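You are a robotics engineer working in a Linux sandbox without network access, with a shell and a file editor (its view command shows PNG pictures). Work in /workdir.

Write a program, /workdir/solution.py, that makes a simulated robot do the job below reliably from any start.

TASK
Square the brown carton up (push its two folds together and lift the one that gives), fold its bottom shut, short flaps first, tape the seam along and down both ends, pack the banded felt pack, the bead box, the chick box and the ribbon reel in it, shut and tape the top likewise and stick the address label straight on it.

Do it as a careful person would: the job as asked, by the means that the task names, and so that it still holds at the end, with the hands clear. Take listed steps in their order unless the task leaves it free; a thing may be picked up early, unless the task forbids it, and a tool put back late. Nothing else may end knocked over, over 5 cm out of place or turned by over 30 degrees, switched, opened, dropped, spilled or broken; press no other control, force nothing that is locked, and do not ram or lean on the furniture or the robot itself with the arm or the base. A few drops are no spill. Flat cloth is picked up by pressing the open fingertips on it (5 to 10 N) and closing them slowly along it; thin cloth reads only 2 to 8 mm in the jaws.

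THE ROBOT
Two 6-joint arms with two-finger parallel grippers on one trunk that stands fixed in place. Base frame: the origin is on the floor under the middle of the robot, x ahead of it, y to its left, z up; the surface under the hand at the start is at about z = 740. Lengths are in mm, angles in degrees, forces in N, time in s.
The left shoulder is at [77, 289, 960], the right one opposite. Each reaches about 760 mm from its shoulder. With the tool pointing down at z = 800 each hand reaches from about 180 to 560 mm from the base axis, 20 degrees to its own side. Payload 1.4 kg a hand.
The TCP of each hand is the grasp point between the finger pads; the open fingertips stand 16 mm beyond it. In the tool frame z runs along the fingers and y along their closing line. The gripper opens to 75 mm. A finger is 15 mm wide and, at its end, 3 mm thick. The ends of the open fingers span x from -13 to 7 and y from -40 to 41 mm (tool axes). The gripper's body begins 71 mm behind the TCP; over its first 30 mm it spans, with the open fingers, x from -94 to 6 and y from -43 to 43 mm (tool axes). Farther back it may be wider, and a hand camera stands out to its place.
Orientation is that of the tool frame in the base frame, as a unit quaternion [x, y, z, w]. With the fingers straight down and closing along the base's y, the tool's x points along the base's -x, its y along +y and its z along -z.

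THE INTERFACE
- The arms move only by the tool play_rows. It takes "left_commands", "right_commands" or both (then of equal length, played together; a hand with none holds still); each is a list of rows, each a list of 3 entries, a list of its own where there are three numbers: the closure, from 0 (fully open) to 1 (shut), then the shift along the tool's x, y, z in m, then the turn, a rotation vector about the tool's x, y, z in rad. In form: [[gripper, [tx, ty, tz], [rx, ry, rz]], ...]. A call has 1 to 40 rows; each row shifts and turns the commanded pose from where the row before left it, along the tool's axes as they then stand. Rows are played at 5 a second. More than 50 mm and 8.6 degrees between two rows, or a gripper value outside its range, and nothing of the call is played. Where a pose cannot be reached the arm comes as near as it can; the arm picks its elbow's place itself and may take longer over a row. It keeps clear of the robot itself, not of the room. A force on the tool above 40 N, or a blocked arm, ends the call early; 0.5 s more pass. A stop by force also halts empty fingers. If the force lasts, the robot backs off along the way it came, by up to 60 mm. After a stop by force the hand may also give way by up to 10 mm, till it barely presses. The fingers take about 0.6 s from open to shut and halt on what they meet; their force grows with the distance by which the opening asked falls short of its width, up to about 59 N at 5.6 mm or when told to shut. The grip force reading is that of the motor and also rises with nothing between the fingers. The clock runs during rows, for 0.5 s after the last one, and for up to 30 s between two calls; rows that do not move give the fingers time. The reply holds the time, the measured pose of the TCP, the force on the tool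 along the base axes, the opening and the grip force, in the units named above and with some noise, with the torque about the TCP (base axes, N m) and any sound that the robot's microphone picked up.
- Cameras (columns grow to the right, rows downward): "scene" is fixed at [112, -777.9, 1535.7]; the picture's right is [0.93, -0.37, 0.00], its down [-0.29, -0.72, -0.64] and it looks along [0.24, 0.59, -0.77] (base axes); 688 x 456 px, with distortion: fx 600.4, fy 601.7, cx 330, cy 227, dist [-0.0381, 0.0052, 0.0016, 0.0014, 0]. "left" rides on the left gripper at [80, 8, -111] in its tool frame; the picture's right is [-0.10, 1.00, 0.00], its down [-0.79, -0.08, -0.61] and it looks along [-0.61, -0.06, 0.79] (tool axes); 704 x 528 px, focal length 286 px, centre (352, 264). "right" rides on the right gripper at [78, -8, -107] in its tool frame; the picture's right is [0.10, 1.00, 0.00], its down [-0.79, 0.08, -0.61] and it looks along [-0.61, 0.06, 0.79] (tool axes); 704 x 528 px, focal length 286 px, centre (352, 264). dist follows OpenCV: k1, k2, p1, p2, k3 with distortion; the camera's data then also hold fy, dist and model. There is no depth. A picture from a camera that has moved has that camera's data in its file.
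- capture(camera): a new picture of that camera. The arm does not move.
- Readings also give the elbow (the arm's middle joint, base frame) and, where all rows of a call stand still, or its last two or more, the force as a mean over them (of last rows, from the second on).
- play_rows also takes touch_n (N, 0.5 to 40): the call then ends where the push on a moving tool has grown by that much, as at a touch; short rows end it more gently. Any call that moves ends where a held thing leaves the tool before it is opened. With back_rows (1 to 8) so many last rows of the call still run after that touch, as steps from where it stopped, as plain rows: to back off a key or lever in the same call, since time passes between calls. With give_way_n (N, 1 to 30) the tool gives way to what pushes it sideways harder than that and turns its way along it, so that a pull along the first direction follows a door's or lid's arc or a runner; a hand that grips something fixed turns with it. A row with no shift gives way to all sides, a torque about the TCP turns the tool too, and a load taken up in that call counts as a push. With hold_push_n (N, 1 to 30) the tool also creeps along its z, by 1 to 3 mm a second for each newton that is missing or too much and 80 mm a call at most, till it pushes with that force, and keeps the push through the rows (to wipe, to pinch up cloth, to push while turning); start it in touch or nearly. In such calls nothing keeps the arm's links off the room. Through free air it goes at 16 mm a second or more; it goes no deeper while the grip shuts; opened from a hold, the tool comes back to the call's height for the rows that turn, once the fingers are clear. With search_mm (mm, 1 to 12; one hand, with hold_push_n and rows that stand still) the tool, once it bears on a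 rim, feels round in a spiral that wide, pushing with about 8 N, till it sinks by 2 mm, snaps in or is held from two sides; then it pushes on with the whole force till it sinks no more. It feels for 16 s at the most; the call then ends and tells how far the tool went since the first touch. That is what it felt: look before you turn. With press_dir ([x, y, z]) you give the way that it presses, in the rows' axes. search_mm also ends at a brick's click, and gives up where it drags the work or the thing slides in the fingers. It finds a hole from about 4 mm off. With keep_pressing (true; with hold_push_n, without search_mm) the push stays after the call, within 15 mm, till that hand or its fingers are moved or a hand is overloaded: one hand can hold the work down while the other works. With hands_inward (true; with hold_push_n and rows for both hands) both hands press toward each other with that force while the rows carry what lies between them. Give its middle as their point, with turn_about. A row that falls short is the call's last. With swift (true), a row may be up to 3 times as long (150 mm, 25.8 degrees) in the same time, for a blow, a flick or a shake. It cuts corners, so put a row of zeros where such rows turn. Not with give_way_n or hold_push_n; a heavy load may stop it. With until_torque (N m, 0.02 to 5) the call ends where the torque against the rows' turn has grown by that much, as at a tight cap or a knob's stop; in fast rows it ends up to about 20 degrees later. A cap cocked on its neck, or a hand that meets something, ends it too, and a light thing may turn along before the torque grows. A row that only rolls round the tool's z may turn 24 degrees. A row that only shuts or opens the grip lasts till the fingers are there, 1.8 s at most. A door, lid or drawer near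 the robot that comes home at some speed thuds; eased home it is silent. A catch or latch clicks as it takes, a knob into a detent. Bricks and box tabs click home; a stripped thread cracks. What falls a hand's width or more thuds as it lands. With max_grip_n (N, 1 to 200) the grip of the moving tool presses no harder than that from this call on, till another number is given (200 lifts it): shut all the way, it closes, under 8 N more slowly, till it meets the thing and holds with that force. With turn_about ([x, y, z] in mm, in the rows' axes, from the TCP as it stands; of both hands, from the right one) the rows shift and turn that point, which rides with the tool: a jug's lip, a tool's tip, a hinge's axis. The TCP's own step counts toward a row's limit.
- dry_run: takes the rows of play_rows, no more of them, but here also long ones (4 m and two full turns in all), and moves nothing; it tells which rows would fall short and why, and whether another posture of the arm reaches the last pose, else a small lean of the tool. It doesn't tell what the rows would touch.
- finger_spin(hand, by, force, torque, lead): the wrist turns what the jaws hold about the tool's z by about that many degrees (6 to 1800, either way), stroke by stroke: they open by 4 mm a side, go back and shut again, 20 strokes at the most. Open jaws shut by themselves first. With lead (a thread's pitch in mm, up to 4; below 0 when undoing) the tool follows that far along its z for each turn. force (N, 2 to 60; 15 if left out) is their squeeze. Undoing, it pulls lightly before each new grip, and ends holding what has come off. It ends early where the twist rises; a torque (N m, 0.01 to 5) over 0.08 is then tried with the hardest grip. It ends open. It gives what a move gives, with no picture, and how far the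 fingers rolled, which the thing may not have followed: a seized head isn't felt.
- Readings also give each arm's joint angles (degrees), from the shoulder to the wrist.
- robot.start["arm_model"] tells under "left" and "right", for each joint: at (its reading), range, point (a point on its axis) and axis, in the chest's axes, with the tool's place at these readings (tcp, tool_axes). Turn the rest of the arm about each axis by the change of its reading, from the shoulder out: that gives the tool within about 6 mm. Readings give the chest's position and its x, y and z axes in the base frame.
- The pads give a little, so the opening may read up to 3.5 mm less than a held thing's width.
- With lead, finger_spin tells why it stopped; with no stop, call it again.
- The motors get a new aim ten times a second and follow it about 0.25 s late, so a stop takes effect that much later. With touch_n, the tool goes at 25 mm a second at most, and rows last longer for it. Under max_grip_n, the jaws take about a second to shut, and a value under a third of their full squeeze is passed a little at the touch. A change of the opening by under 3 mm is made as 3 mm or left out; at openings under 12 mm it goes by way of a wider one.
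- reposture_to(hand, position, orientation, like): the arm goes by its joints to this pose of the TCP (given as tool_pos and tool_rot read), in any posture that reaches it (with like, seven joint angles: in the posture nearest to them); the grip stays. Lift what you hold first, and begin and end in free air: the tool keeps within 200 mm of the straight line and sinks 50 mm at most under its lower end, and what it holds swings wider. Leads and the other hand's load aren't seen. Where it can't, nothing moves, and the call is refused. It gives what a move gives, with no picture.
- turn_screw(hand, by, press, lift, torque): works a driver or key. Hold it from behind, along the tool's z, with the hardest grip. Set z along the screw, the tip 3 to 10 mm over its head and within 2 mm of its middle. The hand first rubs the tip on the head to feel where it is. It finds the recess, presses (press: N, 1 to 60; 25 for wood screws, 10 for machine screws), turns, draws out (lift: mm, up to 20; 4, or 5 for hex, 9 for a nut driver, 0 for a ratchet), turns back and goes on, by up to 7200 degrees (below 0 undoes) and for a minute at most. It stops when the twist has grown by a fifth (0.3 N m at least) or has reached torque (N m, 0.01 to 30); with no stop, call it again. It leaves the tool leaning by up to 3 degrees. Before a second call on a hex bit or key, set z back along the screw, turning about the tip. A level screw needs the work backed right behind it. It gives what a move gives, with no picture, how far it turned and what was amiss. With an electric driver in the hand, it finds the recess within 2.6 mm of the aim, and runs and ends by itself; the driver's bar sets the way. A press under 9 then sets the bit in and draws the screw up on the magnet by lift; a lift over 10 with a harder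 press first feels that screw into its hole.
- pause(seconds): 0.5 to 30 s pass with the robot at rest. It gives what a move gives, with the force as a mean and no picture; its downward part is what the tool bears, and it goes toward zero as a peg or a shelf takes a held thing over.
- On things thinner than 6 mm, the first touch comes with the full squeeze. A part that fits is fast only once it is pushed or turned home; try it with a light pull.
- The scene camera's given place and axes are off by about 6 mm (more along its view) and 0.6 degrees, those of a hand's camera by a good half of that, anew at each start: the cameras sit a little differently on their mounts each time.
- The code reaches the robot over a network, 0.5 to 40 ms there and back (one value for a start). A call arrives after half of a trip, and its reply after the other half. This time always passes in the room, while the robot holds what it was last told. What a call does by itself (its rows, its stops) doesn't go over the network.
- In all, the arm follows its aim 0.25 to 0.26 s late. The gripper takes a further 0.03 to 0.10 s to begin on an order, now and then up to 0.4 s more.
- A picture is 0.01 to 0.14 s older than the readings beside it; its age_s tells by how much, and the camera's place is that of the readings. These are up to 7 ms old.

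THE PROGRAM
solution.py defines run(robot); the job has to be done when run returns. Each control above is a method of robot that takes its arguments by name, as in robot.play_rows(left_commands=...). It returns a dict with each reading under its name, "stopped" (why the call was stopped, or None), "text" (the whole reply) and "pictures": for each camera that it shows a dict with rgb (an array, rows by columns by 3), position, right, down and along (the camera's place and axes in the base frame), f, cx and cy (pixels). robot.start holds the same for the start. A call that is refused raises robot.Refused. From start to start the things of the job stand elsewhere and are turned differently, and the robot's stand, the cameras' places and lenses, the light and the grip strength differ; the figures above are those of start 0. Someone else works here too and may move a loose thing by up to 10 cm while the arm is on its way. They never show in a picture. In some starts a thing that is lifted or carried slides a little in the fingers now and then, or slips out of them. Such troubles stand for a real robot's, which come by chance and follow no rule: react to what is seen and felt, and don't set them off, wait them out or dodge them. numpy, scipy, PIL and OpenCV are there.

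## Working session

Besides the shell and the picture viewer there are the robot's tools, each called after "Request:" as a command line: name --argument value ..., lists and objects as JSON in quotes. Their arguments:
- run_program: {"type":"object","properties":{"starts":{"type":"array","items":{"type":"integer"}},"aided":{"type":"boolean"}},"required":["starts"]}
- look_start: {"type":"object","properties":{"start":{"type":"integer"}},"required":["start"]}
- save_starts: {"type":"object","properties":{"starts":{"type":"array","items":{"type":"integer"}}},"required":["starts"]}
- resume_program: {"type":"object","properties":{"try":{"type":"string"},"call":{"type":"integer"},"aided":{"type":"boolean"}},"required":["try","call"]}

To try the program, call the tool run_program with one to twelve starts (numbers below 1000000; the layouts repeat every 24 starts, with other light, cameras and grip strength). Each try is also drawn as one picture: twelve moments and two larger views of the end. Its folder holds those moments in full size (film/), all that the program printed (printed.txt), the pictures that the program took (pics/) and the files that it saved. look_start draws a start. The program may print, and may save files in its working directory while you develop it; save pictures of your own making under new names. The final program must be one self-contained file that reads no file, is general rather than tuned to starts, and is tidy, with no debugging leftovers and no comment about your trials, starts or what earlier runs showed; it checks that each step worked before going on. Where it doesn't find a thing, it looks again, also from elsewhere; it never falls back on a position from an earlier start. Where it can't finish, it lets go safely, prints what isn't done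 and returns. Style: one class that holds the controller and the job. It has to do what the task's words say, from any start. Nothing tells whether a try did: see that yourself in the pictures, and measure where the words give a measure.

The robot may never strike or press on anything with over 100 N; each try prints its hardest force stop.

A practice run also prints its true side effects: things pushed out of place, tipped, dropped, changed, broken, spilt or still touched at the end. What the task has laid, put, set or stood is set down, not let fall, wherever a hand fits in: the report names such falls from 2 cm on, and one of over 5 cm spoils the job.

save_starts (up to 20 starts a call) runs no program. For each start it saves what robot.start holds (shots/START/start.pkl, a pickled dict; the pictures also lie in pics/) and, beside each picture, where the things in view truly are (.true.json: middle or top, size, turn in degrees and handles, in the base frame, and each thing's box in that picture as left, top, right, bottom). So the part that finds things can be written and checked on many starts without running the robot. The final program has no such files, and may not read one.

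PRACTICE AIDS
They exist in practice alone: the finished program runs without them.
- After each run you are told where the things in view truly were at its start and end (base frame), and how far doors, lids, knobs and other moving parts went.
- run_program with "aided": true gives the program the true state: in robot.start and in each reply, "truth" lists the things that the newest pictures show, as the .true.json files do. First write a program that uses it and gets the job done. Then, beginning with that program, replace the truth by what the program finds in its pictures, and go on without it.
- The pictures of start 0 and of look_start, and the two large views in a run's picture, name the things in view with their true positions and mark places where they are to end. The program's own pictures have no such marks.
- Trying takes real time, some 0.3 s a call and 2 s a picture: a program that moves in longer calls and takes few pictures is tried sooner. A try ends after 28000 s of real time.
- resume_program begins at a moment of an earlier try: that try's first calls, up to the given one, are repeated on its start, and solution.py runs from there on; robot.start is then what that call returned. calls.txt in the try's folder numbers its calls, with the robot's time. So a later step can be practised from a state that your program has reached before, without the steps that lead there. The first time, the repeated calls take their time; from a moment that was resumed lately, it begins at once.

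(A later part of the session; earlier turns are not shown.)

```bash
cd /workdir; cat > /tmp/r2.py <<'E'
import sys; sys.path.insert(0,'/workdir')
from x3 import *
for call in(126,127,128,129):
    g=Dev(None,CAL1,at=(79,call)); c,B=g.true_box(); B=B*A(1,-1,-1)
    for h in SIDE:
        p,R=g.pose(h,None,TIP); out=-SIDE[h]*B[:,0]; print(call,h,'tip',f0(B.T@(p-c)),'normal in tool',f2(R.T@out),'tool z',f2(R[:,2]),'x',f2(R[:,0]),f0(g.angles(h)))
E
python3 /tmp/r2.py
```

```text
126 left tip [-117 -31 18] normal in tool [0.27 0.00 -0.96] tool z [0.81 -0.54 -0.23] x [0.11 0.54 -0.84] [72 17 151 -61 126 -20]
126 right tip [125 -31 13] normal in tool [-0.94 0.10 -0.33] tool z [0.32 0.85 -0.42] x [-0.86 0.44 0.24] [-11 41 98 27 26 36]
127 left tip [-111 -34 21] normal in tool [0.26 0.01 -0.97] tool z [0.81 -0.54 -0.23] x [0.12 0.53 -0.84] [72 17 150 -61 126 -20]
127 right tip [118 -27 17] normal in tool [-0.93 0.10 -0.35] tool z [0.31 0.86 -0.41] x [-0.87 0.43 0.25] [-10 40 100 26 26 37]
128 left tip [-110 -34 21] normal in tool [0.15 0.02 -0.99] tool z [0.81 -0.55 -0.22] x [0.12 0.52 -0.85] [72 12 149 -56 125 -20]
128 right tip [118 -36 37] normal in tool [-0.96 0.04 -0.27] tool z [0.31 0.86 -0.41] x [-0.87 0.43 0.25] [-10 38 98 29 26 37]
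129 left tip [-88 -5 107] normal in tool [0.24 -0.18 -0.95] tool z [0.75 -0.60 -0.28] x [-0.04 0.39 -0.92] [64 -3 140 -28 113 -8]
129 right tip [95 -31 61] normal in tool [-0.92 0.26 -0.29] tool z [0.23 0.90 -0.37] x [-0.86 0.37 0.36] [-8 37 96 37 22 38]
```

```bash
cd /workdir; python3 - <<'E'
s=open('/workdir/src/20_carton.py').read()
old=s[s.index('def whole_carton'):s.index('def lowest_point')]
new='''def whole_carton(box, ends, size=OUTSIDE):
    """One block round a carton whose flaps stand out by so much at its two ends."""
    (centre, axes), (below, above) = box, ends
    return centre + axes[:, 2] * (above - below) / 2, axes, size + Z * (above + below) / 2


def tube(box, hinge, ends, size):
    """Blocks for a carton whose flaps stand out at its ends, without the flap at the hinge."""
    (centre, axes), out = box, -(HALF_HEIGHT + FLAP / 2) * Z
    flaps = [(out + side * (size[0] - CARD / 2) * X, vec(CARD / 2, size[1], FLAP / 2)) for side in (1, -1)]
    flaps += [(out - hinge[1] * Y, vec(size[0], CARD / 2, FLAP / 2))]
    return [(centre + axes @ middle, axes, half) for middle, half in flaps] + [whole_carton(box, (0, ends[1]), size)]


'''
s=s.replace(old,new)
old=s[s.index('def standing'):]
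new='''def standing(place, azimuth, height):
    """The pose of a carton that stands with its z down and its x to the right at this azimuth."""
    along = -heading(azimuth)
    return vec(*place, TABLE + height), np.column_stack([along, np.cross(-Z, along), -Z])


def lying(place, azimuth, size=OUTSIDE):
    """The pose of a carton on its side, with its z away from the robot."""
    along = -heading(azimuth)
    return vec(*place, TABLE + size[1]), np.column_stack([along, -Z, np.cross(Z, along)])
'''
s=s.replace(old,new).replace('FLAPS = {','CROSSWISE = OUTSIDE[[1, 0, 2]]\nFLAPS = {',1)
open('/workdir/src/20_carton.py','w').write(s)
E
cat > src/50_turn.py <<'E'

    # ------------------------------------------------------------------ turning the carton

    def flight(self, start, goal, roll, ends, size):
        """Poses (share of the way, centre, axes) in which the carton goes clear of the table, rolling about its x."""
        (centre, axes), (end_centre, end_axes) = start, goal
        swing = Rotation.from_matrix(end_axes @ (axes @ turn(X, roll)).T).as_rotvec()
        path = [(share, centre + (end_centre - centre) * share,
                 Rotation.from_rotvec(swing * share).as_matrix() @ axes @ turn(X, roll * share))
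                for share in np.linspace(0, 1, 3 + int(abs(roll) / 18))]
        lifts = [TABLE + 20 - lowest_point(whole_carton(box, ends, size)) for _, *box in path]
        return [(share, c + Z * lift, a) for lift, (share, c, a) in zip(lifts, path)]

    def plan_stand(self, hand, start, goal, ends, size, bend=28.0):
        """A way on which one hand takes the lying carton by its upper near flap and stands it up.

        The hand comes from above, so the jaws first bend the flap up; the carton follows as it is lifted.
        """
        centre, axes = start
        hinge = vec(0, CARD / 2 - size[1], -HALF_HEIGHT)
        tilted = axes @ turn(X, -bend)
        taken = centre + axes @ hinge - tilted @ hinge, tilted
        slant, side, along = combinations(range(-72, 73, 6), (1, -1), (-30, -15, 0, 15, 30))
        fingers = times(cos(slant), Z) + times(sin(slant), X)
        grip = frame(fingers, times(side, np.cross(Y, fingers)))
        point = hinge - (FLAP - 16) * Z + times(along, X)
        steps = ([(taken[0] + rise * Z, tilted, back, start) for rise, back in ((-18, 60), (-18, 0), (6, 0))]
                 + [(c, a, 0, (c, a)) for _, c, a in self.flight(taken, goal, bend - 90, ends, size)]
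                 + [(goal[0] - 3 * Z, goal[1], 0, goal), (*goal, 50, goal)])
        knots = [dict(place=c + apply(a, point - back * fingers), axes=a @ grip, dislike=np.abs(along) / 60,
                      blocks=self.surroundings("carton") + tube(box, hinge, ends, size)) for c, a, back, box in steps]
        return self.plan(hand, knots, 0 * Z, 64, PARKED, rigid=True)

    def stand_up(self, start, goal, ends, size):
        self.blocks["carton"] = whole_carton(start, ends, size)
        ways = {hand: self.plan_stand(hand, start, goal, ends, size) for hand in SIDE}
        if not any(ways.values()):
            raise Trouble("the hands find no way to stand the carton up")
        hand = min((hand for hand in SIDE if ways[hand]), key=lambda hand: ways[hand]["cost"])
        ways, last = {hand: ways[hand]}, len(ways[hand]["q"]) - 1
        self.park(OTHER[hand])
        self.arrive(ways)
        self.follow(ways, [1, 2])
        if not 0.8 < self.jaws(hand, 0) < 8:
            raise Trouble("the fingers missed the flap")
        self.holding[hand] = True
        self.follow(ways, range(3, last), mm=12, deg=4)
        self.holding[hand] = False
        self.jaws(hand, 30)
        self.follow(ways, [last], mm=12)
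        self.blocks["carton"] = whole_carton(goal, ends, size)

    def plan_lay(self, start, goal, spot, squeeze=8.0):
        """Ways on which the hands lift the carton by its long walls, roll it a quarter turn and set it down.

        The right hand's open fingertips turn it; the left hand's shut ones are the bearing opposite.
        """
        ends = FLAP, 2
        steps = ([(0, *start, gap, force, 0) for gap, force in ((28, 0), (3, 0), (0, squeeze))]
                 + [(*pose, 0, squeeze, 0.5) for pose in self.flight(start, goal, -90, ends, CROSSWISE)]
                 + [(1, goal[0] - 2 * Z, goal[1], 0, squeeze, 0)] + [(1, *goal, gap, 0, 0) for gap in (3, 28)])
        spin, first, last = combinations(range(0, 360, 10), range(-24, 25, 8), range(-24, 25, 8))
        knots = {hand: [] for hand in SIDE}
        for share, c, a, gap, force, weight in steps:
            blocks = self.surroundings("carton") + [whole_carton((c, a), ends, CROSSWISE)]
            pitch, up = first + (last - first) * share, times(cos(spin), Y) + times(sin(spin), Z)
            driver = a @ frame(times(sin(pitch), up) - times(cos(pitch), X), up)
            for hand, choice in (("right", driver), ("left", ATTITUDES[ATTITUDES[:, :, 2] @ a[:, 0] > cos(BEARING)])):
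                out = -SIDE[hand] * a[:, 0]
                knot = press_knot(c + out * (CROSSWISE[0] + gap) + a @ spot, out, force, blocks, choice)
                knots[hand].append({**knot, "force": knot["force"] + weight * Z})
        return self.plan_both("turn the carton", {
            "right": dict(knots=knots["right"], point=TIP, opening=56, rigid=True, touching=True),
            "left": dict(knots=knots["left"], point=TIP, opening=0, touching=True)})

    def lay_down(self, start, goal, spot):
        """Both hands give the standing carton a quarter turn on to its far end."""
        ways = self.plan_lay(start, goal, spot)
        self.blocks["carton"] = whole_carton(start, (FLAP, 2), CROSSWISE)
        self.arrive(ways)
        self.follow(ways, range(1, len(ways["left"]["q"])), mm=10, deg=3.5)
        self.blocks["carton"] = whole_carton(goal, (FLAP, 2), CROSSWISE)
E
echo "BEARING = 36" >> src/20_carton.py
cat > /tmp/s6.py <<'E'
import sys; sys.path.insert(0,'/workdir')
from x3 import *
g=Dev(None,None,at=1)
def cross(b): return upright(b[0],b[1][:,[1,0,2]])
for w in(((400,-100),140),((400,-150),135),((420,-70),145)):
  b=cross(upright(*standing(*w,124)))
  for az in(50,70,90):
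    o=''
    for dx in(0,30):
        goal=lying((w[0][0]+dx,w[0][1]),az,CROSSWISE)
        try: W=g.plan_lay(b,goal,A(0,-35,15)); o+=' L%3.0f R%3.0f'%(W['left']['cost'],W['right']['cost'])
        except Trouble: o+='     x    '
        for h in SIDE:
            v=g.plan_stand(h,goal,standing(w[0],50,53),(FLAP,2),CROSSWISE); o+=' %s%3.0f'%(h[0],v['cost']) if v else ' %s  x'%h[0]
        o+=' |'
    print(w,az,o)
E
python3 /tmp/s6.py
```

```text
((400, -100), 140) 50      x     l  x r 12 |     x     l  x r 11 |
((400, -100), 140) 70      x     l  x r 12 |     x     l  x r 11 |
((400, -100), 140) 90  L  5 R 36 l  x r 13 | L  5 R 33 l  x r 12 |
((400, -150), 135) 50      x     l  x r 14 |     x     l  x r 12 |
((400, -150), 135) 70      x     l  x r 14 | L  5 R 35 l  x r 12 |
((400, -150), 135) 90      x     l  x r 15 | L  5 R 64 l  x r 13 |
((420, -70), 145) 50  L 17 R 28 l  x r 11 | L 20 R 26 l  x r  9 |
((420, -70), 145) 70      x     l  x r 11 | L  9 R 24 l  x r 10 |
((420, -70), 145) 90  L  4 R 21 l  x r 12 | L  6 R 18 l  x r 10 |
```

```bash
cd /workdir; sed -i 's/def plan_lay(self, start, goal, spot, squeeze=8.0):/def plan_lay(self, start, goal, spot, squeeze=8.0, D="right", P=24):/; s/range(-24, 25, 8), range(-24, 25, 8))/range(-P, P+1, 8), range(-P, P+1, 8))/; s/driver = a @ frame(times(sin(pitch), up) - times(cos(pitch), X), up)/driver = a @ frame(times(sin(pitch), up) + SIDE[D] * times(cos(pitch), X), up)/; s/for hand, choice in (("right", driver), ("left", ATTITUDES\[ATTITUDES\[:, :, 2\] @ a\[:, 0\] > cos(BEARING)\])):/for hand, choice in ((D, driver), (OTHER[D], ATTITUDES[-SIDE[D] * ATTITUDES[:, :, 2] @ a[:, 0] > cos(BEARING)])):/; s/"right": dict(knots=knots\["right"\], point=TIP, opening=56/D: dict(knots=knots[D], point=TIP, opening=56/; s/"left": dict(knots=knots\["left"\],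 point=TIP, opening=0/OTHER[D]: dict(knots=knots[OTHER[D]], point=TIP, opening=0/' src/50_turn.py
cat > /tmp/s6.py <<'E'
import sys; sys.path.insert(0,'/workdir')
from x3 import *
g=Dev(None,None,at=1)
def cross(b): return upright(b[0],b[1][:,[1,0,2]])
for w in(((400,-100),140),((400,-150),135),((410,-70),145)):
  b=cross(upright(*standing(*w,124)))
  for az in(80,95):
    o=''
    for D,P in(('right',24),('right',32),('left',32)):
      for spot in(A(0,-35,15),A(0,-10,30),A(0,10,30)):
        goal=lying((w[0][0]+30,w[0][1]),az,CROSSWISE)
        try: W=g.plan_lay(b,goal,spot,D=D,P=P); o+=' %3.0f/%-3.0f'%(W['left']['cost'],W['right']['cost'])
        except Trouble: o+='    x   '
      o+=' |'
    print(w,az,o)
W=g.plan_lay(cross(upright(*standing((400,-100),140,124))),lying((430,-100),90,CROSSWISE),A(0,-10,30))
for q in W['right']['aims']: print(f0(q),margin(q).round())
E
python3 /tmp/s6.py
```

```text
((400, -100), 140) 80    3/25    4/22    5/26  |   3/25    4/22    5/26  |  10/7    10/5     9/5   |
((400, -100), 140) 95    5/44    5/34    6/35  |   5/33    5/28    6/30  |  38/8    32/6    30/5   |
((400, -150), 135) 80    3/42    4/35    4/53  |   3/41    4/35    4/53  |  26/8    28/7    27/6   |
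((400, -150), 135) 95     x      4/71    4/70  |   5/68    4/47    4/50  |  33/10   30/9    28/8   |
((410, -70), 145) 80    6/16    8/15    7/18  |   6/16    8/15    7/18  |  11/5    10/4     9/4   |
((410, -70), 145) 95    4/24    6/22    8/23  |   4/24    6/21    8/22  |  34/5    30/4    28/4   |
[-13 6 162 -43 18 18] 13.0
[-7 10 161 -54 23 26] 14.0
[-6 10 160 -57 25 27] 15.0
[-6 3 159 -49 25 27] 16.0
[-9 12 154 -61 18 47] 16.0
[-10 21 150 -77 15 71] 11.0
[-10 27 145 -84 14 89] 4.0
[-10 30 141 -75 13 95] 11.0
[-9 30 135 -51 12 90] 10.0
[-9 32 125 -18 13 78] 11.0
[-8 39 111 12 17 66] 15.0
[-8 43 111 9 18 66] 16.0
[-10 43 111 10 19 65] 17.0
[-14 45 105 24 18 54] 16.0
```

```bash
cd /workdir; cat > /tmp/s6.py <<'E'
import sys; sys.path.insert(0,'/workdir')
import dev
from x3 import *
g=Dev(None,None,at=1)
def cross(b): return upright(b[0],b[1][:,[1,0,2]])
for w in(((400,-100),140),((400,-150),135),((410,-70),145),((400,-150),146)):
  b=cross(upright(*standing(*w,124)))
  for az in(55,70):
    o=''
    for P,be in((16,28),(24,28),(24,36)):
      dev.BEARING=be
      for spot in(A(0,-35,15),A(0,-10,20)):
        goal=lying((w[0][0]+10,w[0][1]),az,CROSSWISE)
        try: W=g.plan_lay(b,goal,spot,D='left',P=P); o+=' %3.0f/%-3.0f'%(W['left']['cost'],W['right']['cost'])
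        except Trouble: o+='    x   '
      o+=' |'
    print(w,az,o)
E
python3 /tmp/s6.py
```

```text
((400, -100), 140) 55     x       x    |    x       x    |    x       x    |
((400, -100), 140) 70     x       x    |    x     46/6   |    x     46/6   |
((400, -150), 135) 55     x       x    |    x       x    |    x       x    |
((400, -150), 135) 70     x       x    |    x       x    |    x       x    |
((410, -70), 145) 55     x       x    |    x       x    |    x       x    |
((410, -70), 145) 70     x       x    |    x       x    |    x       x    |
((400, -150), 146) 55     x       x    |    x       x    |    x       x    |
((400, -150), 146) 70   30/8    29/6   |  12/8    11/6   |  12/5    11/4   |
```

```bash
cd /workdir; python3 - <<'E'
s=open('/workdir/src/50_turn.py').read()
old=s[s.index('    def plan_lay('):]
new='''    def plan_lay(self, start, goal, driver, squeeze=8.0):
        """Ways on which the hands lift the carton by its long walls, roll it a quarter turn and set it down.

        The driver's open fingertips turn it; the other hand's shut ones are the bearing opposite. Both hold only
        with their ends, so the fingers have to point nearly straight at the walls.
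        """
        ends, spot, bearing = (FLAP, 2), vec(0, -15, 15), OTHER[driver]
        steps = ([(0, *start, gap, force, 0) for gap, force in ((28, 0), (3, 0), (0, squeeze))]
                 + [(*pose, 0, squeeze, 0.5) for pose in self.flight(start, goal, -90, ends, CROSSWISE)]
                 + [(1, goal[0] - 2 * Z, goal[1], 0, squeeze, 0)] + [(1, *goal, gap, 0, 0) for gap in (3, 28)])
        spin, first, last = combinations(range(0, 360, 10), range(-24, 25, 8), range(-24, 25, 8))
        knots = {hand: [] for hand in SIDE}
        for share, c, a, gap, force, weight in steps:
            blocks = self.surroundings("carton") + [whole_carton((c, a), ends, CROSSWISE)]
            pitch, up = first + (last - first) * share, times(cos(spin), Y) + times(sin(spin), Z)
            choices = {driver: a @ frame(times(sin(pitch), up) + SIDE[driver] * times(cos(pitch), X), up),
                       bearing: ATTITUDES[SIDE[bearing] * ATTITUDES[:, :, 2] @ a[:, 0] > cos(36)]}
            for hand, choice in choices.items():
                out = -SIDE[hand] * a[:, 0]
                knot = press_knot(c + out * (CROSSWISE[0] + gap) + a @ spot, out, force, blocks, choice)
                knots[hand].append({**knot, "force": knot["force"] + weight * Z, "dislike": 8 * knot["dislike"]})
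        return self.plan_both("turn the carton", {
            driver: dict(knots=knots[driver], point=TIP, opening=56, rigid=True, touching=True),
            bearing: dict(knots=knots[bearing], point=TIP, opening=0, touching=True)})

    def lay_down(self, start):
        """Both hands give the standing carton a quarter turn on to its far end; tells where it lies then."""
        self.blocks["carton"], choices = whole_carton(start, (FLAP, 2), CROSSWISE), []
        for driver in SIDE:
            for ahead, azimuth in ((30, 80), (60, 70), (60, 80), (0, 85)):
                goal = lying(start[0][:2] + vec(ahead, 0), azimuth, CROSSWISE)
                with suppress(Trouble):
                    choices.append((self.plan_lay(start, goal, driver), goal))
        if not choices:
            raise Trouble("the hands find no way to turn the carton")
        ways, goal = min(choices, key=lambda choice: sum(way["cost"] for way in choice[0].values()))
        self.arrive(ways)
        self.follow(ways, range(1, len(ways["left"]["q"])), mm=10, deg=3.5)
        self.blocks["carton"] = whole_carton(goal, (FLAP, 2), CROSSWISE)
        return goal
'''
open('/workdir/src/50_turn.py','w').write(s.replace(old,new))
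s=open('/workdir/src/10_geometry.py').read()
open('/workdir/src/10_geometry.py','w').write(s.replace('import re\n','import re\nfrom contextlib import suppress\n'))
s=open('/workdir/src/20_carton.py').read()
open('/workdir/src/20_carton.py','w').write(s.replace('BEARING = 36\n',''))
s=open('/workdir/src/70_tape.py').read()
open('/workdir/src/70_tape.py','w').write(s.replace('((104, 7), (109, 4), (120, 1))','((99, 7), (105, 4), (118, 1))'))
E
cat >> x3.py <<'E'
def cross(b): return upright(b[0],b[1][:,[1,0,2]])
def lie(g,name=None,crosswise=False):
    "truth of a lying carton in lying() axes"
    c,B=g.show(name); z=B[:,2]*np.sign(B[0,2]); y=B[:,0 if crosswise else 1]; y=-y*np.sign(y[2]); return c,np.column_stack([np.cross(y,z),y,z])
def loud(g):
    old=g.arrive
    def arrive(W,*a):
        if all('cost' in w for w in W.values()): rep(g,W)
        old(W,*a)
    g.arrive=arrive
E
cat > solution.py <<'E'
import sys; sys.path.insert(0,'/workdir')
from x3 import *
@guarded
def run(robot):
    g=Dev(robot,CAL1,at=(79,124)); loud(g); WORK=((400,-100),140)
    g.watch=2; goal=g.lay_down(cross(upright(*g.show()))); g.watch=0; print(goal)
    start=lie(g,'s6',True) if robot else goal
    g.watch=2; g.stand_up(start,standing(WORK[0],50,53),(FLAP,2),CROSSWISE); g.show('s7')
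E
time ./fk.sh 80 | grep -v BOX
```

```text
   left cost 19.7 margin 9 z [-0.22 -0.95 -0.21] [-0.11 -0.90 -0.42] x [-0.95 0.16 0.26] [-0.88 -0.11 0.46] steps [0 0 0 0 15 14 0 0 0 0 0 0 0]
   right cost 13.9 margin 9 z [0.54 0.81 -0.24] [0.45 0.89 -0.07] x [-0.54 0.11 -0.83] [-0.76 0.42 0.50] steps [0 0 0 13 13 13 13 13 13 13 0 0 0]
(array([459.76923096, -98.66791726, 853.5       ]), array([[-0.34202014, -0.        ,  0.93969262],
       [-0.93969262, -0.        , -0.34202014],
       [-0.        , -1.        ,  0.        ]]))
   right cost 9.0 margin 16 z [0.76 0.58 -0.28] [0.52 0.62 -0.59] x [0.47 -0.80 -0.38] [-0.38 -0.45 -0.81] steps [0 0 0 13 13 13 13 13 0 0]
real	0m3.553s
user	0m3.271s
sys	0m0.455s
```

Request:
resume_program --try "079_start1" --call 124 --aided true

```text
start 1: the program ran to its end; ended at 347 s after 30 calls; force stops 0; side effects: none; picture: runs/080_start1/film.png
truly, at the start (base frame, mm): brown carton middle [433.0, -105.0, 742.0], turned -90.0 degrees; banded felt pack middle [288.0, 242.0, 753.0], turned 80.0 degrees; brown carton inside top [391.0, -105.0, 818.0], turned -90.0 degrees; bead box middle [372.0, 131.0, 754.0], turned 160.0 degrees; chick box middle [629.0, 25.0, 757.0], turned 136.0 degrees; ribbon reel middle [415.0, 279.0, 752.0], turned 103.0 degrees; address label middle [588.0, 155.0, 815.0], turned -90.0 degrees; brown carton left bottom flap middle [351.0, -70.0, 748.0], turned to 0.0 degrees (shut 90.0, open 0.0); brown carton front bottom flap middle [347.0, -105.0, 742.0], turned to 0.0 degrees (shut 90.0, open 0.0); brown carton left wall middle [433.0, -70.0, 748.0], turned to 2.0 degrees (shut 90.0, open 0.0); brown carton back bottom flap middle [347.0, -255.0, 751.0], turned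 to 0.0 degrees (shut 90.0, open 0.0); brown carton back wall middle [433.0, -255.0, 751.0], turned to 178.0 degrees (shut 90.0, open 0.0); brown carton right bottom flap middle [351.0, -290.0, 744.0], turned to -0.0 degrees (shut 90.0, open 0.0); brown carton left top flap middle [515.0, -70.0, 748.0], turned to 0.0 degrees (shut 90.0, open 0.0); brown carton front top flap middle [519.0, -105.0, 742.0], turned to 0.0 degrees (shut 90.0, open 0.0); brown carton right wall middle [433.0, -290.0, 744.0], turned to 2.0 degrees (shut 90.0, open 0.0)
truly, at the end (base frame, mm): brown carton middle [354.0, -156.0, 790.0], turned 139.0 degrees; banded felt pack middle [288.0, 242.0, 753.0], turned 80.0 degrees; bead box middle [372.0, 131.0, 754.0], turned 160.0 degrees; chick box middle [629.0, 25.0, 757.0], turned 136.0 degrees; ribbon reel middle [415.0, 279.0, 752.0], turned 103.0 degrees; address label middle [588.0, 155.0, 815.0], turned -90.0 degrees; brown carton left top flap middle [489.0, -171.0, 872.0], turned to 0.1 degrees (shut 90.0, open 0.0); brown carton front top flap middle [354.0, -156.0, 876.0], turned to 0.8 degrees (shut 90.0, open 0.0); brown carton left wall middle [489.0, -171.0, 790.0], turned to 90.0 degrees (shut 90.0, open 0.0); brown carton back top flap middle [454.0, -40.0, 876.0], turned to 0.7 degrees (shut 90.0, open 0.0); brown carton left bottom flap middle [460.0, -146.0, 746.0], turned to 89.9 degrees (shut 90.0, open 0.0); brown carton back wall middle [454.0, -40.0, 790.0], turned to 90.0 degrees (shut 90.0, open 0.0); brown carton front bottom flap middle [379.0, -127.0, 742.0], turned to 90.2 degrees (shut 90.0, open 0.0); brown carton back bottom flap middle [429.0, -69.0, 742.0], turned to 90.2 degrees (shut 90.0, open 0.0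); brown carton right top flap middle [319.0, -25.0, 872.0], turned to 0.0 degrees (shut 90.0, open 0.0); brown carton right bottom flap middle [348.0, -50.0, 746.0], turned to 89.9 degrees (shut 90.0, open 0.0)
truly, parts that move: brown carton left bottom flap turns from 90 (shut) to 0 (open) degrees: 0 at the start, 0 to 90.7 on the way, 89.9 at the end; brown carton front bottom flap turns from 90 (shut) to 0 (open) degrees: 0 at the start, -1.4 to 90.4 on the way, 90.2 at the end; brown carton left wall turns from 90 (shut) to 0 (open) degrees: 2 at the start, 2 to 91.3 on the way, 90 at the end; brown carton back bottom flap turns from 90 (shut) to 0 (open) degrees: 0 at the start, -5.8 to 90.4 on the way, 90.2 at the end; brown carton back wall turns from 90 (shut) to 0 (open) degrees: 178 at the start, 88.7 to 178 on the way, 90 at the end; brown carton right bottom flap turns from 90 (shut) to 0 (open) degrees: -0 at the start, -0 to 90.9 on the way, 89.9 at the end; brown carton left top flap turns from 90 (shut) to 0 (open) degrees: 0 at the start, -9.5 to 0.1 on the way, 0.1 at the end; brown carton front top flap turns from 90 (shut) to 0 (open) degrees: 0 at the start, -0.1 to 1.2 on the way, 0.8 at the end
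```

```bash
cd /workdir; cut -c1-175 $(./last.sh)/log.txt | grep -v knot | sed 's/bbf:9. //; s/fbf:9. //; s/lbf:9. //; s/rbf:9. //' | head -70
```

```text
124 293.3 BOX [400 -99 864] az138  ftf:1 rw:90
   left cost 19.7 margin 9 z [-0.22 -0.95 -0.21] [-0.11 -0.90 -0.42] x [-0.95 0.16 0.26] [-0.88 -0.11 0.46] steps [0 0 0 0 15 14 0 0 0 0 0 0 0]
   right cost 13.9 margin 9 z [0.54 0.81 -0.24] [0.45 0.89 -0.07] x [-0.54 0.11 -0.83] [-0.76 0.42 0.50] steps [0 0 0 13 13 13 13 13 13 13 0 0 0]
k1 [-0 -1 -4][1 -0 0] [-2 -0 -3][0 0 -1] 126 303.4 BOX [400 -98 864] az138  btf:1 ftf:1 rw:90
k2 [-4 -5 -4][-5 -4 -0] [1 -0 -0][5 6 -1] 127 304.9 BOX [399 -99 864] az138  btf:1 ftf:1 rw:90
k3 [-4 -3 -10][-4 -5 1] [3 -0 2][4 5 0] 128 306.1 BOX [400 -99 882] az139 x[0.76 -0.65 0.01]z[-0.03 -0.04 -1.00] btf:1 ftf:1 rw:90
k4 [-3 -2 -9][-3 -6 1] [3 0 0][3 4 1] 129 307.9 BOX [408 -97 903] az143 x[0.78 -0.59 -0.21]z[-0.20 0.09 -0.98] btf:1 ftf:1 rw:90
k5 [-3 -3 -6][-2 -7 1] [-0 2 -2][4 5 2] 130 309.4 BOX [415 -96 920] az144 x[0.73 -0.52 -0.43]z[-0.36 0.25 -0.90] btf:1 ftf:1 rw:90
k6 [-4 -3 -2][-2 -7 0] [2 0 -2][3 5 0] 131 310.7 BOX [422 -96 925] az149 x[0.67 -0.40 -0.63]z[-0.56 0.28 -0.78] btf:1 ftf:1 rw:90
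k7 [-3 -3 4][-2 -8 -0] [-1 2 -2][3 6 1] 132 312.0 BOX [430 -96 926] az152 x[0.54 -0.29 -0.79]z[-0.70 0.36 -0.62] btf:1 ftf:1 rw:90
k8 [-4 -3 2][-3 -6 -0] [-2 2 -4][3 6 0] 133 313.4 BOX [440 -96 915] az153 x[0.38 -0.19 -0.90]z[-0.81 0.41 -0.43] btf:1 ftf:1 rw:90
k9 [-3 -3 2][-2 -7 0] [-5 3 -2][4 7 -0] 134 314.7 BOX [449 -97 899] az151 x[0.20 -0.11 -0.97]z[-0.88 0.42 -0.23] btf:1 ftf:1 rw:90
k10 [-4 -3 -0][-1 -7 0] [-6 3 1][3 7 -0] 135 316.0 BOX [458 -98 875] az89 x[-0.00 -0.04 -1.00]z[-0.92 0.39 -0.01] btf:1 ftf:1 rbf:90
k11 [-3 -3 1][-1 -8 -0] [-3 2 -1][3 7 -0] 136 317.1 BOX [457 -97 854] az72 x[-0.00 -0.00 -1.00]z[-0.94 0.35 -0.00] btf:1 ftf:1 rw:90
k12 [-5 -1 -5][2 -0 0] [-1 1 -3][-0 -0 -1] 137 318.5 BOX [457 -97 853] az47 x[0.00 0.00 -1.00]z[-0.94 0.35 -0.00] btf:1 ftf:1 rw:90
k13 [-5 -2 -4][1 0 0] [1 0 -2][-1 -1 -2] 138 319.6 BOX [457 -97 853] az115 x[-0.00 0.00 -1.00]z[-0.94 0.35 0.00] btf:1 ftf:1 rbf:90
(array([459.76923096, -98.66791726, 853.5       ]), array([[-0.34202014, -0.        ,  0.93969262],
       [-0.93969262, -0.        , -0.34202014],
       [-0.        , -1.        ,  0.        ]]))
139 319.6 BOX [457 -97 853] az115 x[-0.00 0.00 -1.00]z[-0.94 0.35 0.00] btf:1 ftf:1 rbf:90
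   right cost 9.1 margin 16 z [0.77 0.58 -0.28] [0.52 0.62 -0.59] x [0.47 -0.80 -0.38] [-0.38 -0.45 -0.81] steps [0 0 0 13 13 13 13 13 0 0]
k1 [-1 -2 -1][3 1 -1] 142 333.1 BOX [458 -97 853] az45 x[0.00 0.00 -1.00]z[-0.94 0.34 -0.00] btf:1 ftf:1 lbf:90
k2 [1 -1 -6][-5 -2 2] 143 334.4 BOX [458 -97 854] az157 x[-0.01 0.00 -1.00]z[-0.94 0.34 0.01] btf:1 ftf:1 ltf:-1
k3 [1 -3 -11][-5 -3 3] 145 336.8 BOX [419 -89 863] az163 x[-0.45 0.14 -0.88]z[-0.83 0.31 0.47] btf:1 ftf:1 lbf:90
k4 [-2 -3 -7][0 -0 0] 146 338.1 BOX [413 -92 858] az158 x[-0.59 0.24 -0.77]z[-0.70 0.31 0.64] btf:1 ftf:1 ltf:-1
k5 [-2 -4 -4][1 1 -0] 147 339.4 BOX [411 -96 847] az153 x[-0.69 0.35 -0.63]z[-0.55 0.29 0.78] btf:1 ftf:1 ltf:-2
k6 [-2 -3 -1][1 0 -1] 148 340.8 BOX [409 -98 833] az148 x[-0.76 0.47 -0.44]z[-0.38 0.22 0.90] btf:1 ftf:1 ltf:-1
k7 [-2 -3 -1][1 0 -1] 149 342.2 BOX [402 -100 812] az144 x[-0.79 0.57 -0.22]z[-0.18 0.12 0.98] btf:1 ftf:1 rbf:90
k8 [-3 -2 -0][1 1 -1] 150 343.7 BOX [396 -101 790] az140  btf:1 ftf:1 rbf:90
k9 [4 -1 19][5 4 -6] 151 344.6 BOX [404 -98 790] az139  btf:1 ftf:1 rbf:90
k10 [3 1 3][-1 -1 0] 153 347.3 BOX [404 -98 790] az139  btf:1 ftf:1 rbf:90
154 347.3 BOX [404 -98 790] az139  btf:1 ftf:1 rbf:90
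```

```bash
cd /workdir
python3 - <<'E'
s=open('/workdir/src/50_turn.py').read()
s=s.replace('''        point = hinge - (FLAP - 16) * Z + times(along, X)
        steps = ([(taken[0] + rise * Z, tilted, back, start) for rise, back in ((-18, 60), (-18, 0), (6, 0))]''','''        point = hinge - (FLAP - 12) * Z + times(along, X)
        steps = ([(taken[0] + rise * Z, tilted, back, start) for rise, back in ((-18, 60), (-16, -12), (6, -12))]''')
open('/workdir/src/50_turn.py','w').write(s)
s=open('/tmp/scan.py').read()
s=s[:s.index("z=float")]
s=s.replace("s.gap=min(s.gap,s.clearance('right',q,s.surroundings('carton')))","c,r=s.balls('right',q); gp=block_gaps(c,s.surroundings('carton'))-r; s.gap=min(s.gap,(gp.min(),int(gp.argmin()),f0(c[gp.argmin()]),r[gp.argmin()],along,tilt))")
s+='''
for az in map(int,sys.argv[1:]):
  for p in((425,10),(400,-17),(370,-47),(330,-79)):
        b=upright(*standing(p,az,50)); o=''
        for f in(lambda:s.fold_short(b,0),lambda:s.crease_short(b),lambda:s.fold_long(b),lambda:s.tape(b)):
            s.cost=0; s.m=99; s.gap=(99,); s.load['right']=np.zeros((0,4))
            if len(o)==9: s.load['right']=np.column_stack([gh[0]+GUN_BALLS[:,:3]@gh[1].T,GUN_BALLS[:,3]]); s.opening['right']=22
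            try: f(); o+='%3.0f'%min(s.cost,99)
            except Trouble as e: o+='  x' if 'hold the flaps' not in str(e) else '  h'
        print(az,p,o,'m%3.0f'%s.m,'%.0f'%s.gap[0],*s.gap[1:])
print(len(hand_balls(0)),len(GUN_BALLS))
'''
open('/tmp/scan2.py','w').write(s)
E
export OMP_NUM_THREADS=1; python3 /tmp/scan2.py 130 140 > /tmp/o1 2>&1 & python3 /tmp/scan2.py 150 160 > /tmp/o2 2>&1; wait; cat /tmp/o1 /tmp/o2
```

```text
130 (425, 10)   8  9 14  x m 39 51 54 [459 -41 803] 12.0 -125.5 -3
130 (400, -17)   8  8 14 23 m 24 25 51 [177 28 909] 24.0 125.5 -52
130 (370, -47)   7  8 20 12 m 20 -3 51 [146 -3 908] 24.0 125.5 -52
130 (330, -79)   7  8 14  6 m 14 -10 51 [106 -37 909] 24.0 125.5 -52
140 (425, 10)   7 13 14  9 m 35 35 43 [174 121 930] 22.0 125.5 -52
140 (400, -17)   7  8 19  6 m 32 15 43 [148 94 928] 22.0 125.5 -52
140 (370, -47)   7  8 15  6 m 27 -9 51 [139 -42 907] 24.0 125.5 -52
140 (330, -79)   7  8 13  6 m 19 -12 51 [99 -76 907] 24.0 125.5 -52
52 38
150 (425, 10)   6 16 19  6 m 30 24 43 [156 77 933] 22.0 125.5 -52
150 (400, -17)   7  9 17  6 m 29 13 43 [129 49 930] 22.0 125.5 -52
150 (370, -47)   7 10 13  6 m 23 -10 51 [138 -81 906] 24.0 125.5 -52
150 (330, -79)   7  9 13  6 m 16 -13 51 [99 -116 906] 24.0 125.5 -52
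160 (425, 10)   7 23 19  6 m 20 23 43 [146 31 937] 22.0 125.5 -52
160 (400, -17)   7 21 15  6 m 19 17 43 [119 3 934] 22.0 125.5 -52
160 (370, -47)   7 16 19  6 m 12 -6 51 [145 -119 906] 24.0 125.5 -52
160 (330, -79)   7 12 20  6 m  7 -14 51 [106 -155 905] 24.0 125.5 -52
52 38
```

```bash
cd /workdir; cat > src/27_goods.py <<'E'


# The goods: half their sizes, and for each its side of the carton, how far out it lies and what it lies on.
GOODS = {"felt pack": vec(55.5, 26.5, 13), "bead box": vec(35, 22.5, 14), "chick box": vec(42.5, 20, 17.5),
         "ribbon reel": vec(27, 27, 12)}
STOWAGE = {"felt pack": (1, 31, None), "bead box": (1, 35, "felt pack"), "chick box": (-1, 37, None),
           "ribbon reel": (-1, 33, "chick box")}
FLOOR = 7.0
DOWN = frame(-Z, X)


def filled(half):
    """Balls (x, y, z, radius) that fill a flat block."""
    reach = half[:2] - half[2]
    x, y = combinations(np.linspace(-reach[0], reach[0], 4), (-reach[1], reach[1]))
    return np.column_stack([x, y, 0 * x, 0 * x + half[2]])
E
cat > src/80_pack.py <<'E'

    # ------------------------------------------------------------------ the goods

    def plan_pick(self, hand, name, lean):
        """A way down to a thing, which the jaws take across its width, leaning by so much at the most."""
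        centre, axes, half = self.blocks[name]
        tilt, spin = combinations(np.arange(-lean, lean + 1, 4), range(0, 360, 15 if half[0] == half[1] else 180))
        tool = axes @ turn(Z, spin) @ DOWN @ turn(Y, tilt)
        place = centre + times(np.maximum(half[2] - 18, 7 - half[2] + 7 * np.abs(sin(tilt))), Z)
        knots = [dict(place=place + height * Z, axes=tool, blocks=self.surroundings(name), dislike=(tilt / 8) ** 2)
                 for height in (75, 35, 0)]
        return self.plan(hand, knots, TIP + (half[0] > half[1]) * -4 * X, min(2 * half[1] + 22, STROKE), PARKED, rigid=True, touching=True)

    def pick(self, hand, name, way):
        """Take a thing and tell its centre and axes in the tool's frame."""
        centre, axes, half = self.blocks[name]
        self.settle(hand, way["q"][2], mm=15)
        position, tool = self.pose(hand)
        if abs(self.jaws(hand, 0, max_grip_n=20) - 2 * half[1] + 2) > 6:
            self.jaws(hand, way["opening"])
            self.follow({hand: way}, [1, 0], mm=20)
            raise Trouble(f"the fingers missed the {name}")
        point, held = tool.T @ (centre - position) * vec(1, 0, 1), frame(tool[2] * vec(1, 0, 1), X)
        balls = filled(half)
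        self.holding[hand], self.load[hand] = True, np.column_stack([point + balls[:, :3] @ held.T, balls[:, 3]])
        self.forget(name)
        self.follow({hand: way}, [1, 0], mm=20)
        return point, held

    def let_go(self, hand, opening):
        self.holding[hand], self.load[hand] = False, np.zeros((0, 4))
        self.jaws(hand, opening, max_grip_n=200)

    def plan_stow(self, box, name, grip):
        """A way on which the left hand lowers a thing into the carton.

        The short flaps will sweep both ends of the carton, so the things lie in two stacks across its middle. The
        hand nearly fills the carton; it leans so as to reach the sides.
        """
        (centre, axes), (point, held), half = box, grip, GOODS[name]
        side, out, under = STOWAGE[name]
        floor = TABLE + FLOOR + (2 * GOODS[under][2] if under else 0)
        last = axes @ turn(X, side * 18) @ frame(-Z, -X)
        place = vec(*centre[:2], floor + 2 + np.abs(last[2] @ held) @ half) + axes @ vec(4 - point[0], side * out, 0) - last @ (point * Z)
        blocks = self.surroundings("carton", *([under] if under else [])) + open_carton(box, dict.fromkeys(FLAPS, 0))
        knots = []
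        for height in (205, 170, 135, 105, 80, 60, 40, 20, 0):
            pitch, roll, ahead, back = combinations(np.arange(0, height / 5 + 1, 5), (18, 12) if height > 30 else (18,),
                                                    np.arange(0, height / 6 + 1, 8), np.linspace(0, min(height / 3, out), 4))
            knots.append(dict(place=place + height * Z + times(ahead, axes[:, 0]) - times(side * back, axes[:, 1]), blocks=blocks,
                              axes=axes @ turn(X, side * roll) @ turn(Y, -pitch) @ frame(-Z, -X)))
        return self.plan_one("left", f"put the {name} in", knots, 0 * Z, 2 * half[1] + 7)

    def stow(self, box, name, grip):
        way = self.plan_stow(box, name, grip)
        release, way["opening"] = way["opening"], 0
        self.arrive({"left": way})
        trim = self.track({"left": way}, [3, 5, 7], gain=0.6, most=4, mm=14)
        self.follow({"left": way}, [8], trim=trim)
        position, tool = self.pose("left")
        self.let_go("left", release)
        self.blocks[name] = position + tool @ grip[0], box[1], GOODS[name]
        self.follow({"left": way}, range(7, -1, -1), trim=trim, mm=16)
E
python3 - <<'E'
s=open('/workdir/src/80_pack.py').read()
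s=s.replace("        trim = self.track({\"left\": way}, [3, 5, 7], gain=0.6, most=4, mm=14)\n","        self.follow({\"left\": way}, [1, 2], mm=16)\n        trim = self.track({\"left\": way}, range(3, 8), gain=0.5, most=4, mm=12)\n")
open('/workdir/src/80_pack.py','w').write(s)
s=open('/workdir/dev.py').read()
s=s.replace("s.blocks[n]=(A(*t['centre']),turn(Z,t['yaw']),A(*t['size'])/2)","s.blocks[n.replace('banded ','')]=(A(*t['centre']),turn(Z,t['yaw']),A(*t['size'])/2)")
open('/workdir/dev.py','w').write(s)
E
cat > /tmp/s7.py <<'E'
import sys; sys.path.insert(0,'/workdir')
from x3 import *
g=Dev(None,CAL1,at=(80,154)); g.forget('banded'); g.true_things(); explain(g); print({n:f0(b[2]*2) for n,b in g.blocks.items()})
for p in((404,-98),(400,-17),(330,-79)):
  box=upright(*standing(p,140,50)); g.blocks['carton']=whole_carton(box,(0,FLAP))
  for name in GOODS:
    w=g.plan_pick('left',name,8); half=GOODS[name]
    grip=(A(4,0,13),frame(-Z,X)); b=filled(half); g.load['left']=np.column_stack([grip[0]+b[:,:3]@grip[1].T,b[:,3]])
    try:
        v=g.plan_stow(box,name,grip); bl=open_carton(box,dict.fromkeys(FLAPS,0))
        print(p,name,w and '%.0f'%w['cost'],'%.0f'%v['cost'],f0(margin(v['q'])),f0(g.clearance('left',v['q'],bl,v['opening'])))
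    except Trouble as e: print(e)
    g.load['left']=np.zeros((0,4))
E
python3 /tmp/s7.py | cut -c1-150 | grep -v knot
```

```text
{'table': '[1800 2400 200]', 'stand': '[300 800 590]', 'bead box': '[70 45 28]', 'chick box': '[85 40 35]', 'ribbon reel': '[54 54 24]', 'feeder': '[1
 no way left
the left hand finds no way to put the felt pack in
 no way left
the left hand finds no way to put the bead box in
 no way left
 no way left
the left hand finds no way to put the chick box in
 no way left
the left hand finds no way to put the ribbon reel in
 no way left
the left hand finds no way to put the felt pack in
 no way left
(400, -17) bead box None 32 [21 24 25 24 21 25 19 6 10] [80 56 40 34 27 20 17 12 0]
 no way left
 no way left
the left hand finds no way to put the chick box in
(400, -17) ribbon reel 0 16 [14 14 16 14 18 23 18 6 10] [92 58 33 20 21 17 18 14 5]
 no way left
the left hand finds no way to put the felt pack in
 no way left
the left hand finds no way to put the bead box in
 no way left
 no way left
the left hand finds no way to put the chick box in
 no way left
the left hand finds no way to put the ribbon reel in
```

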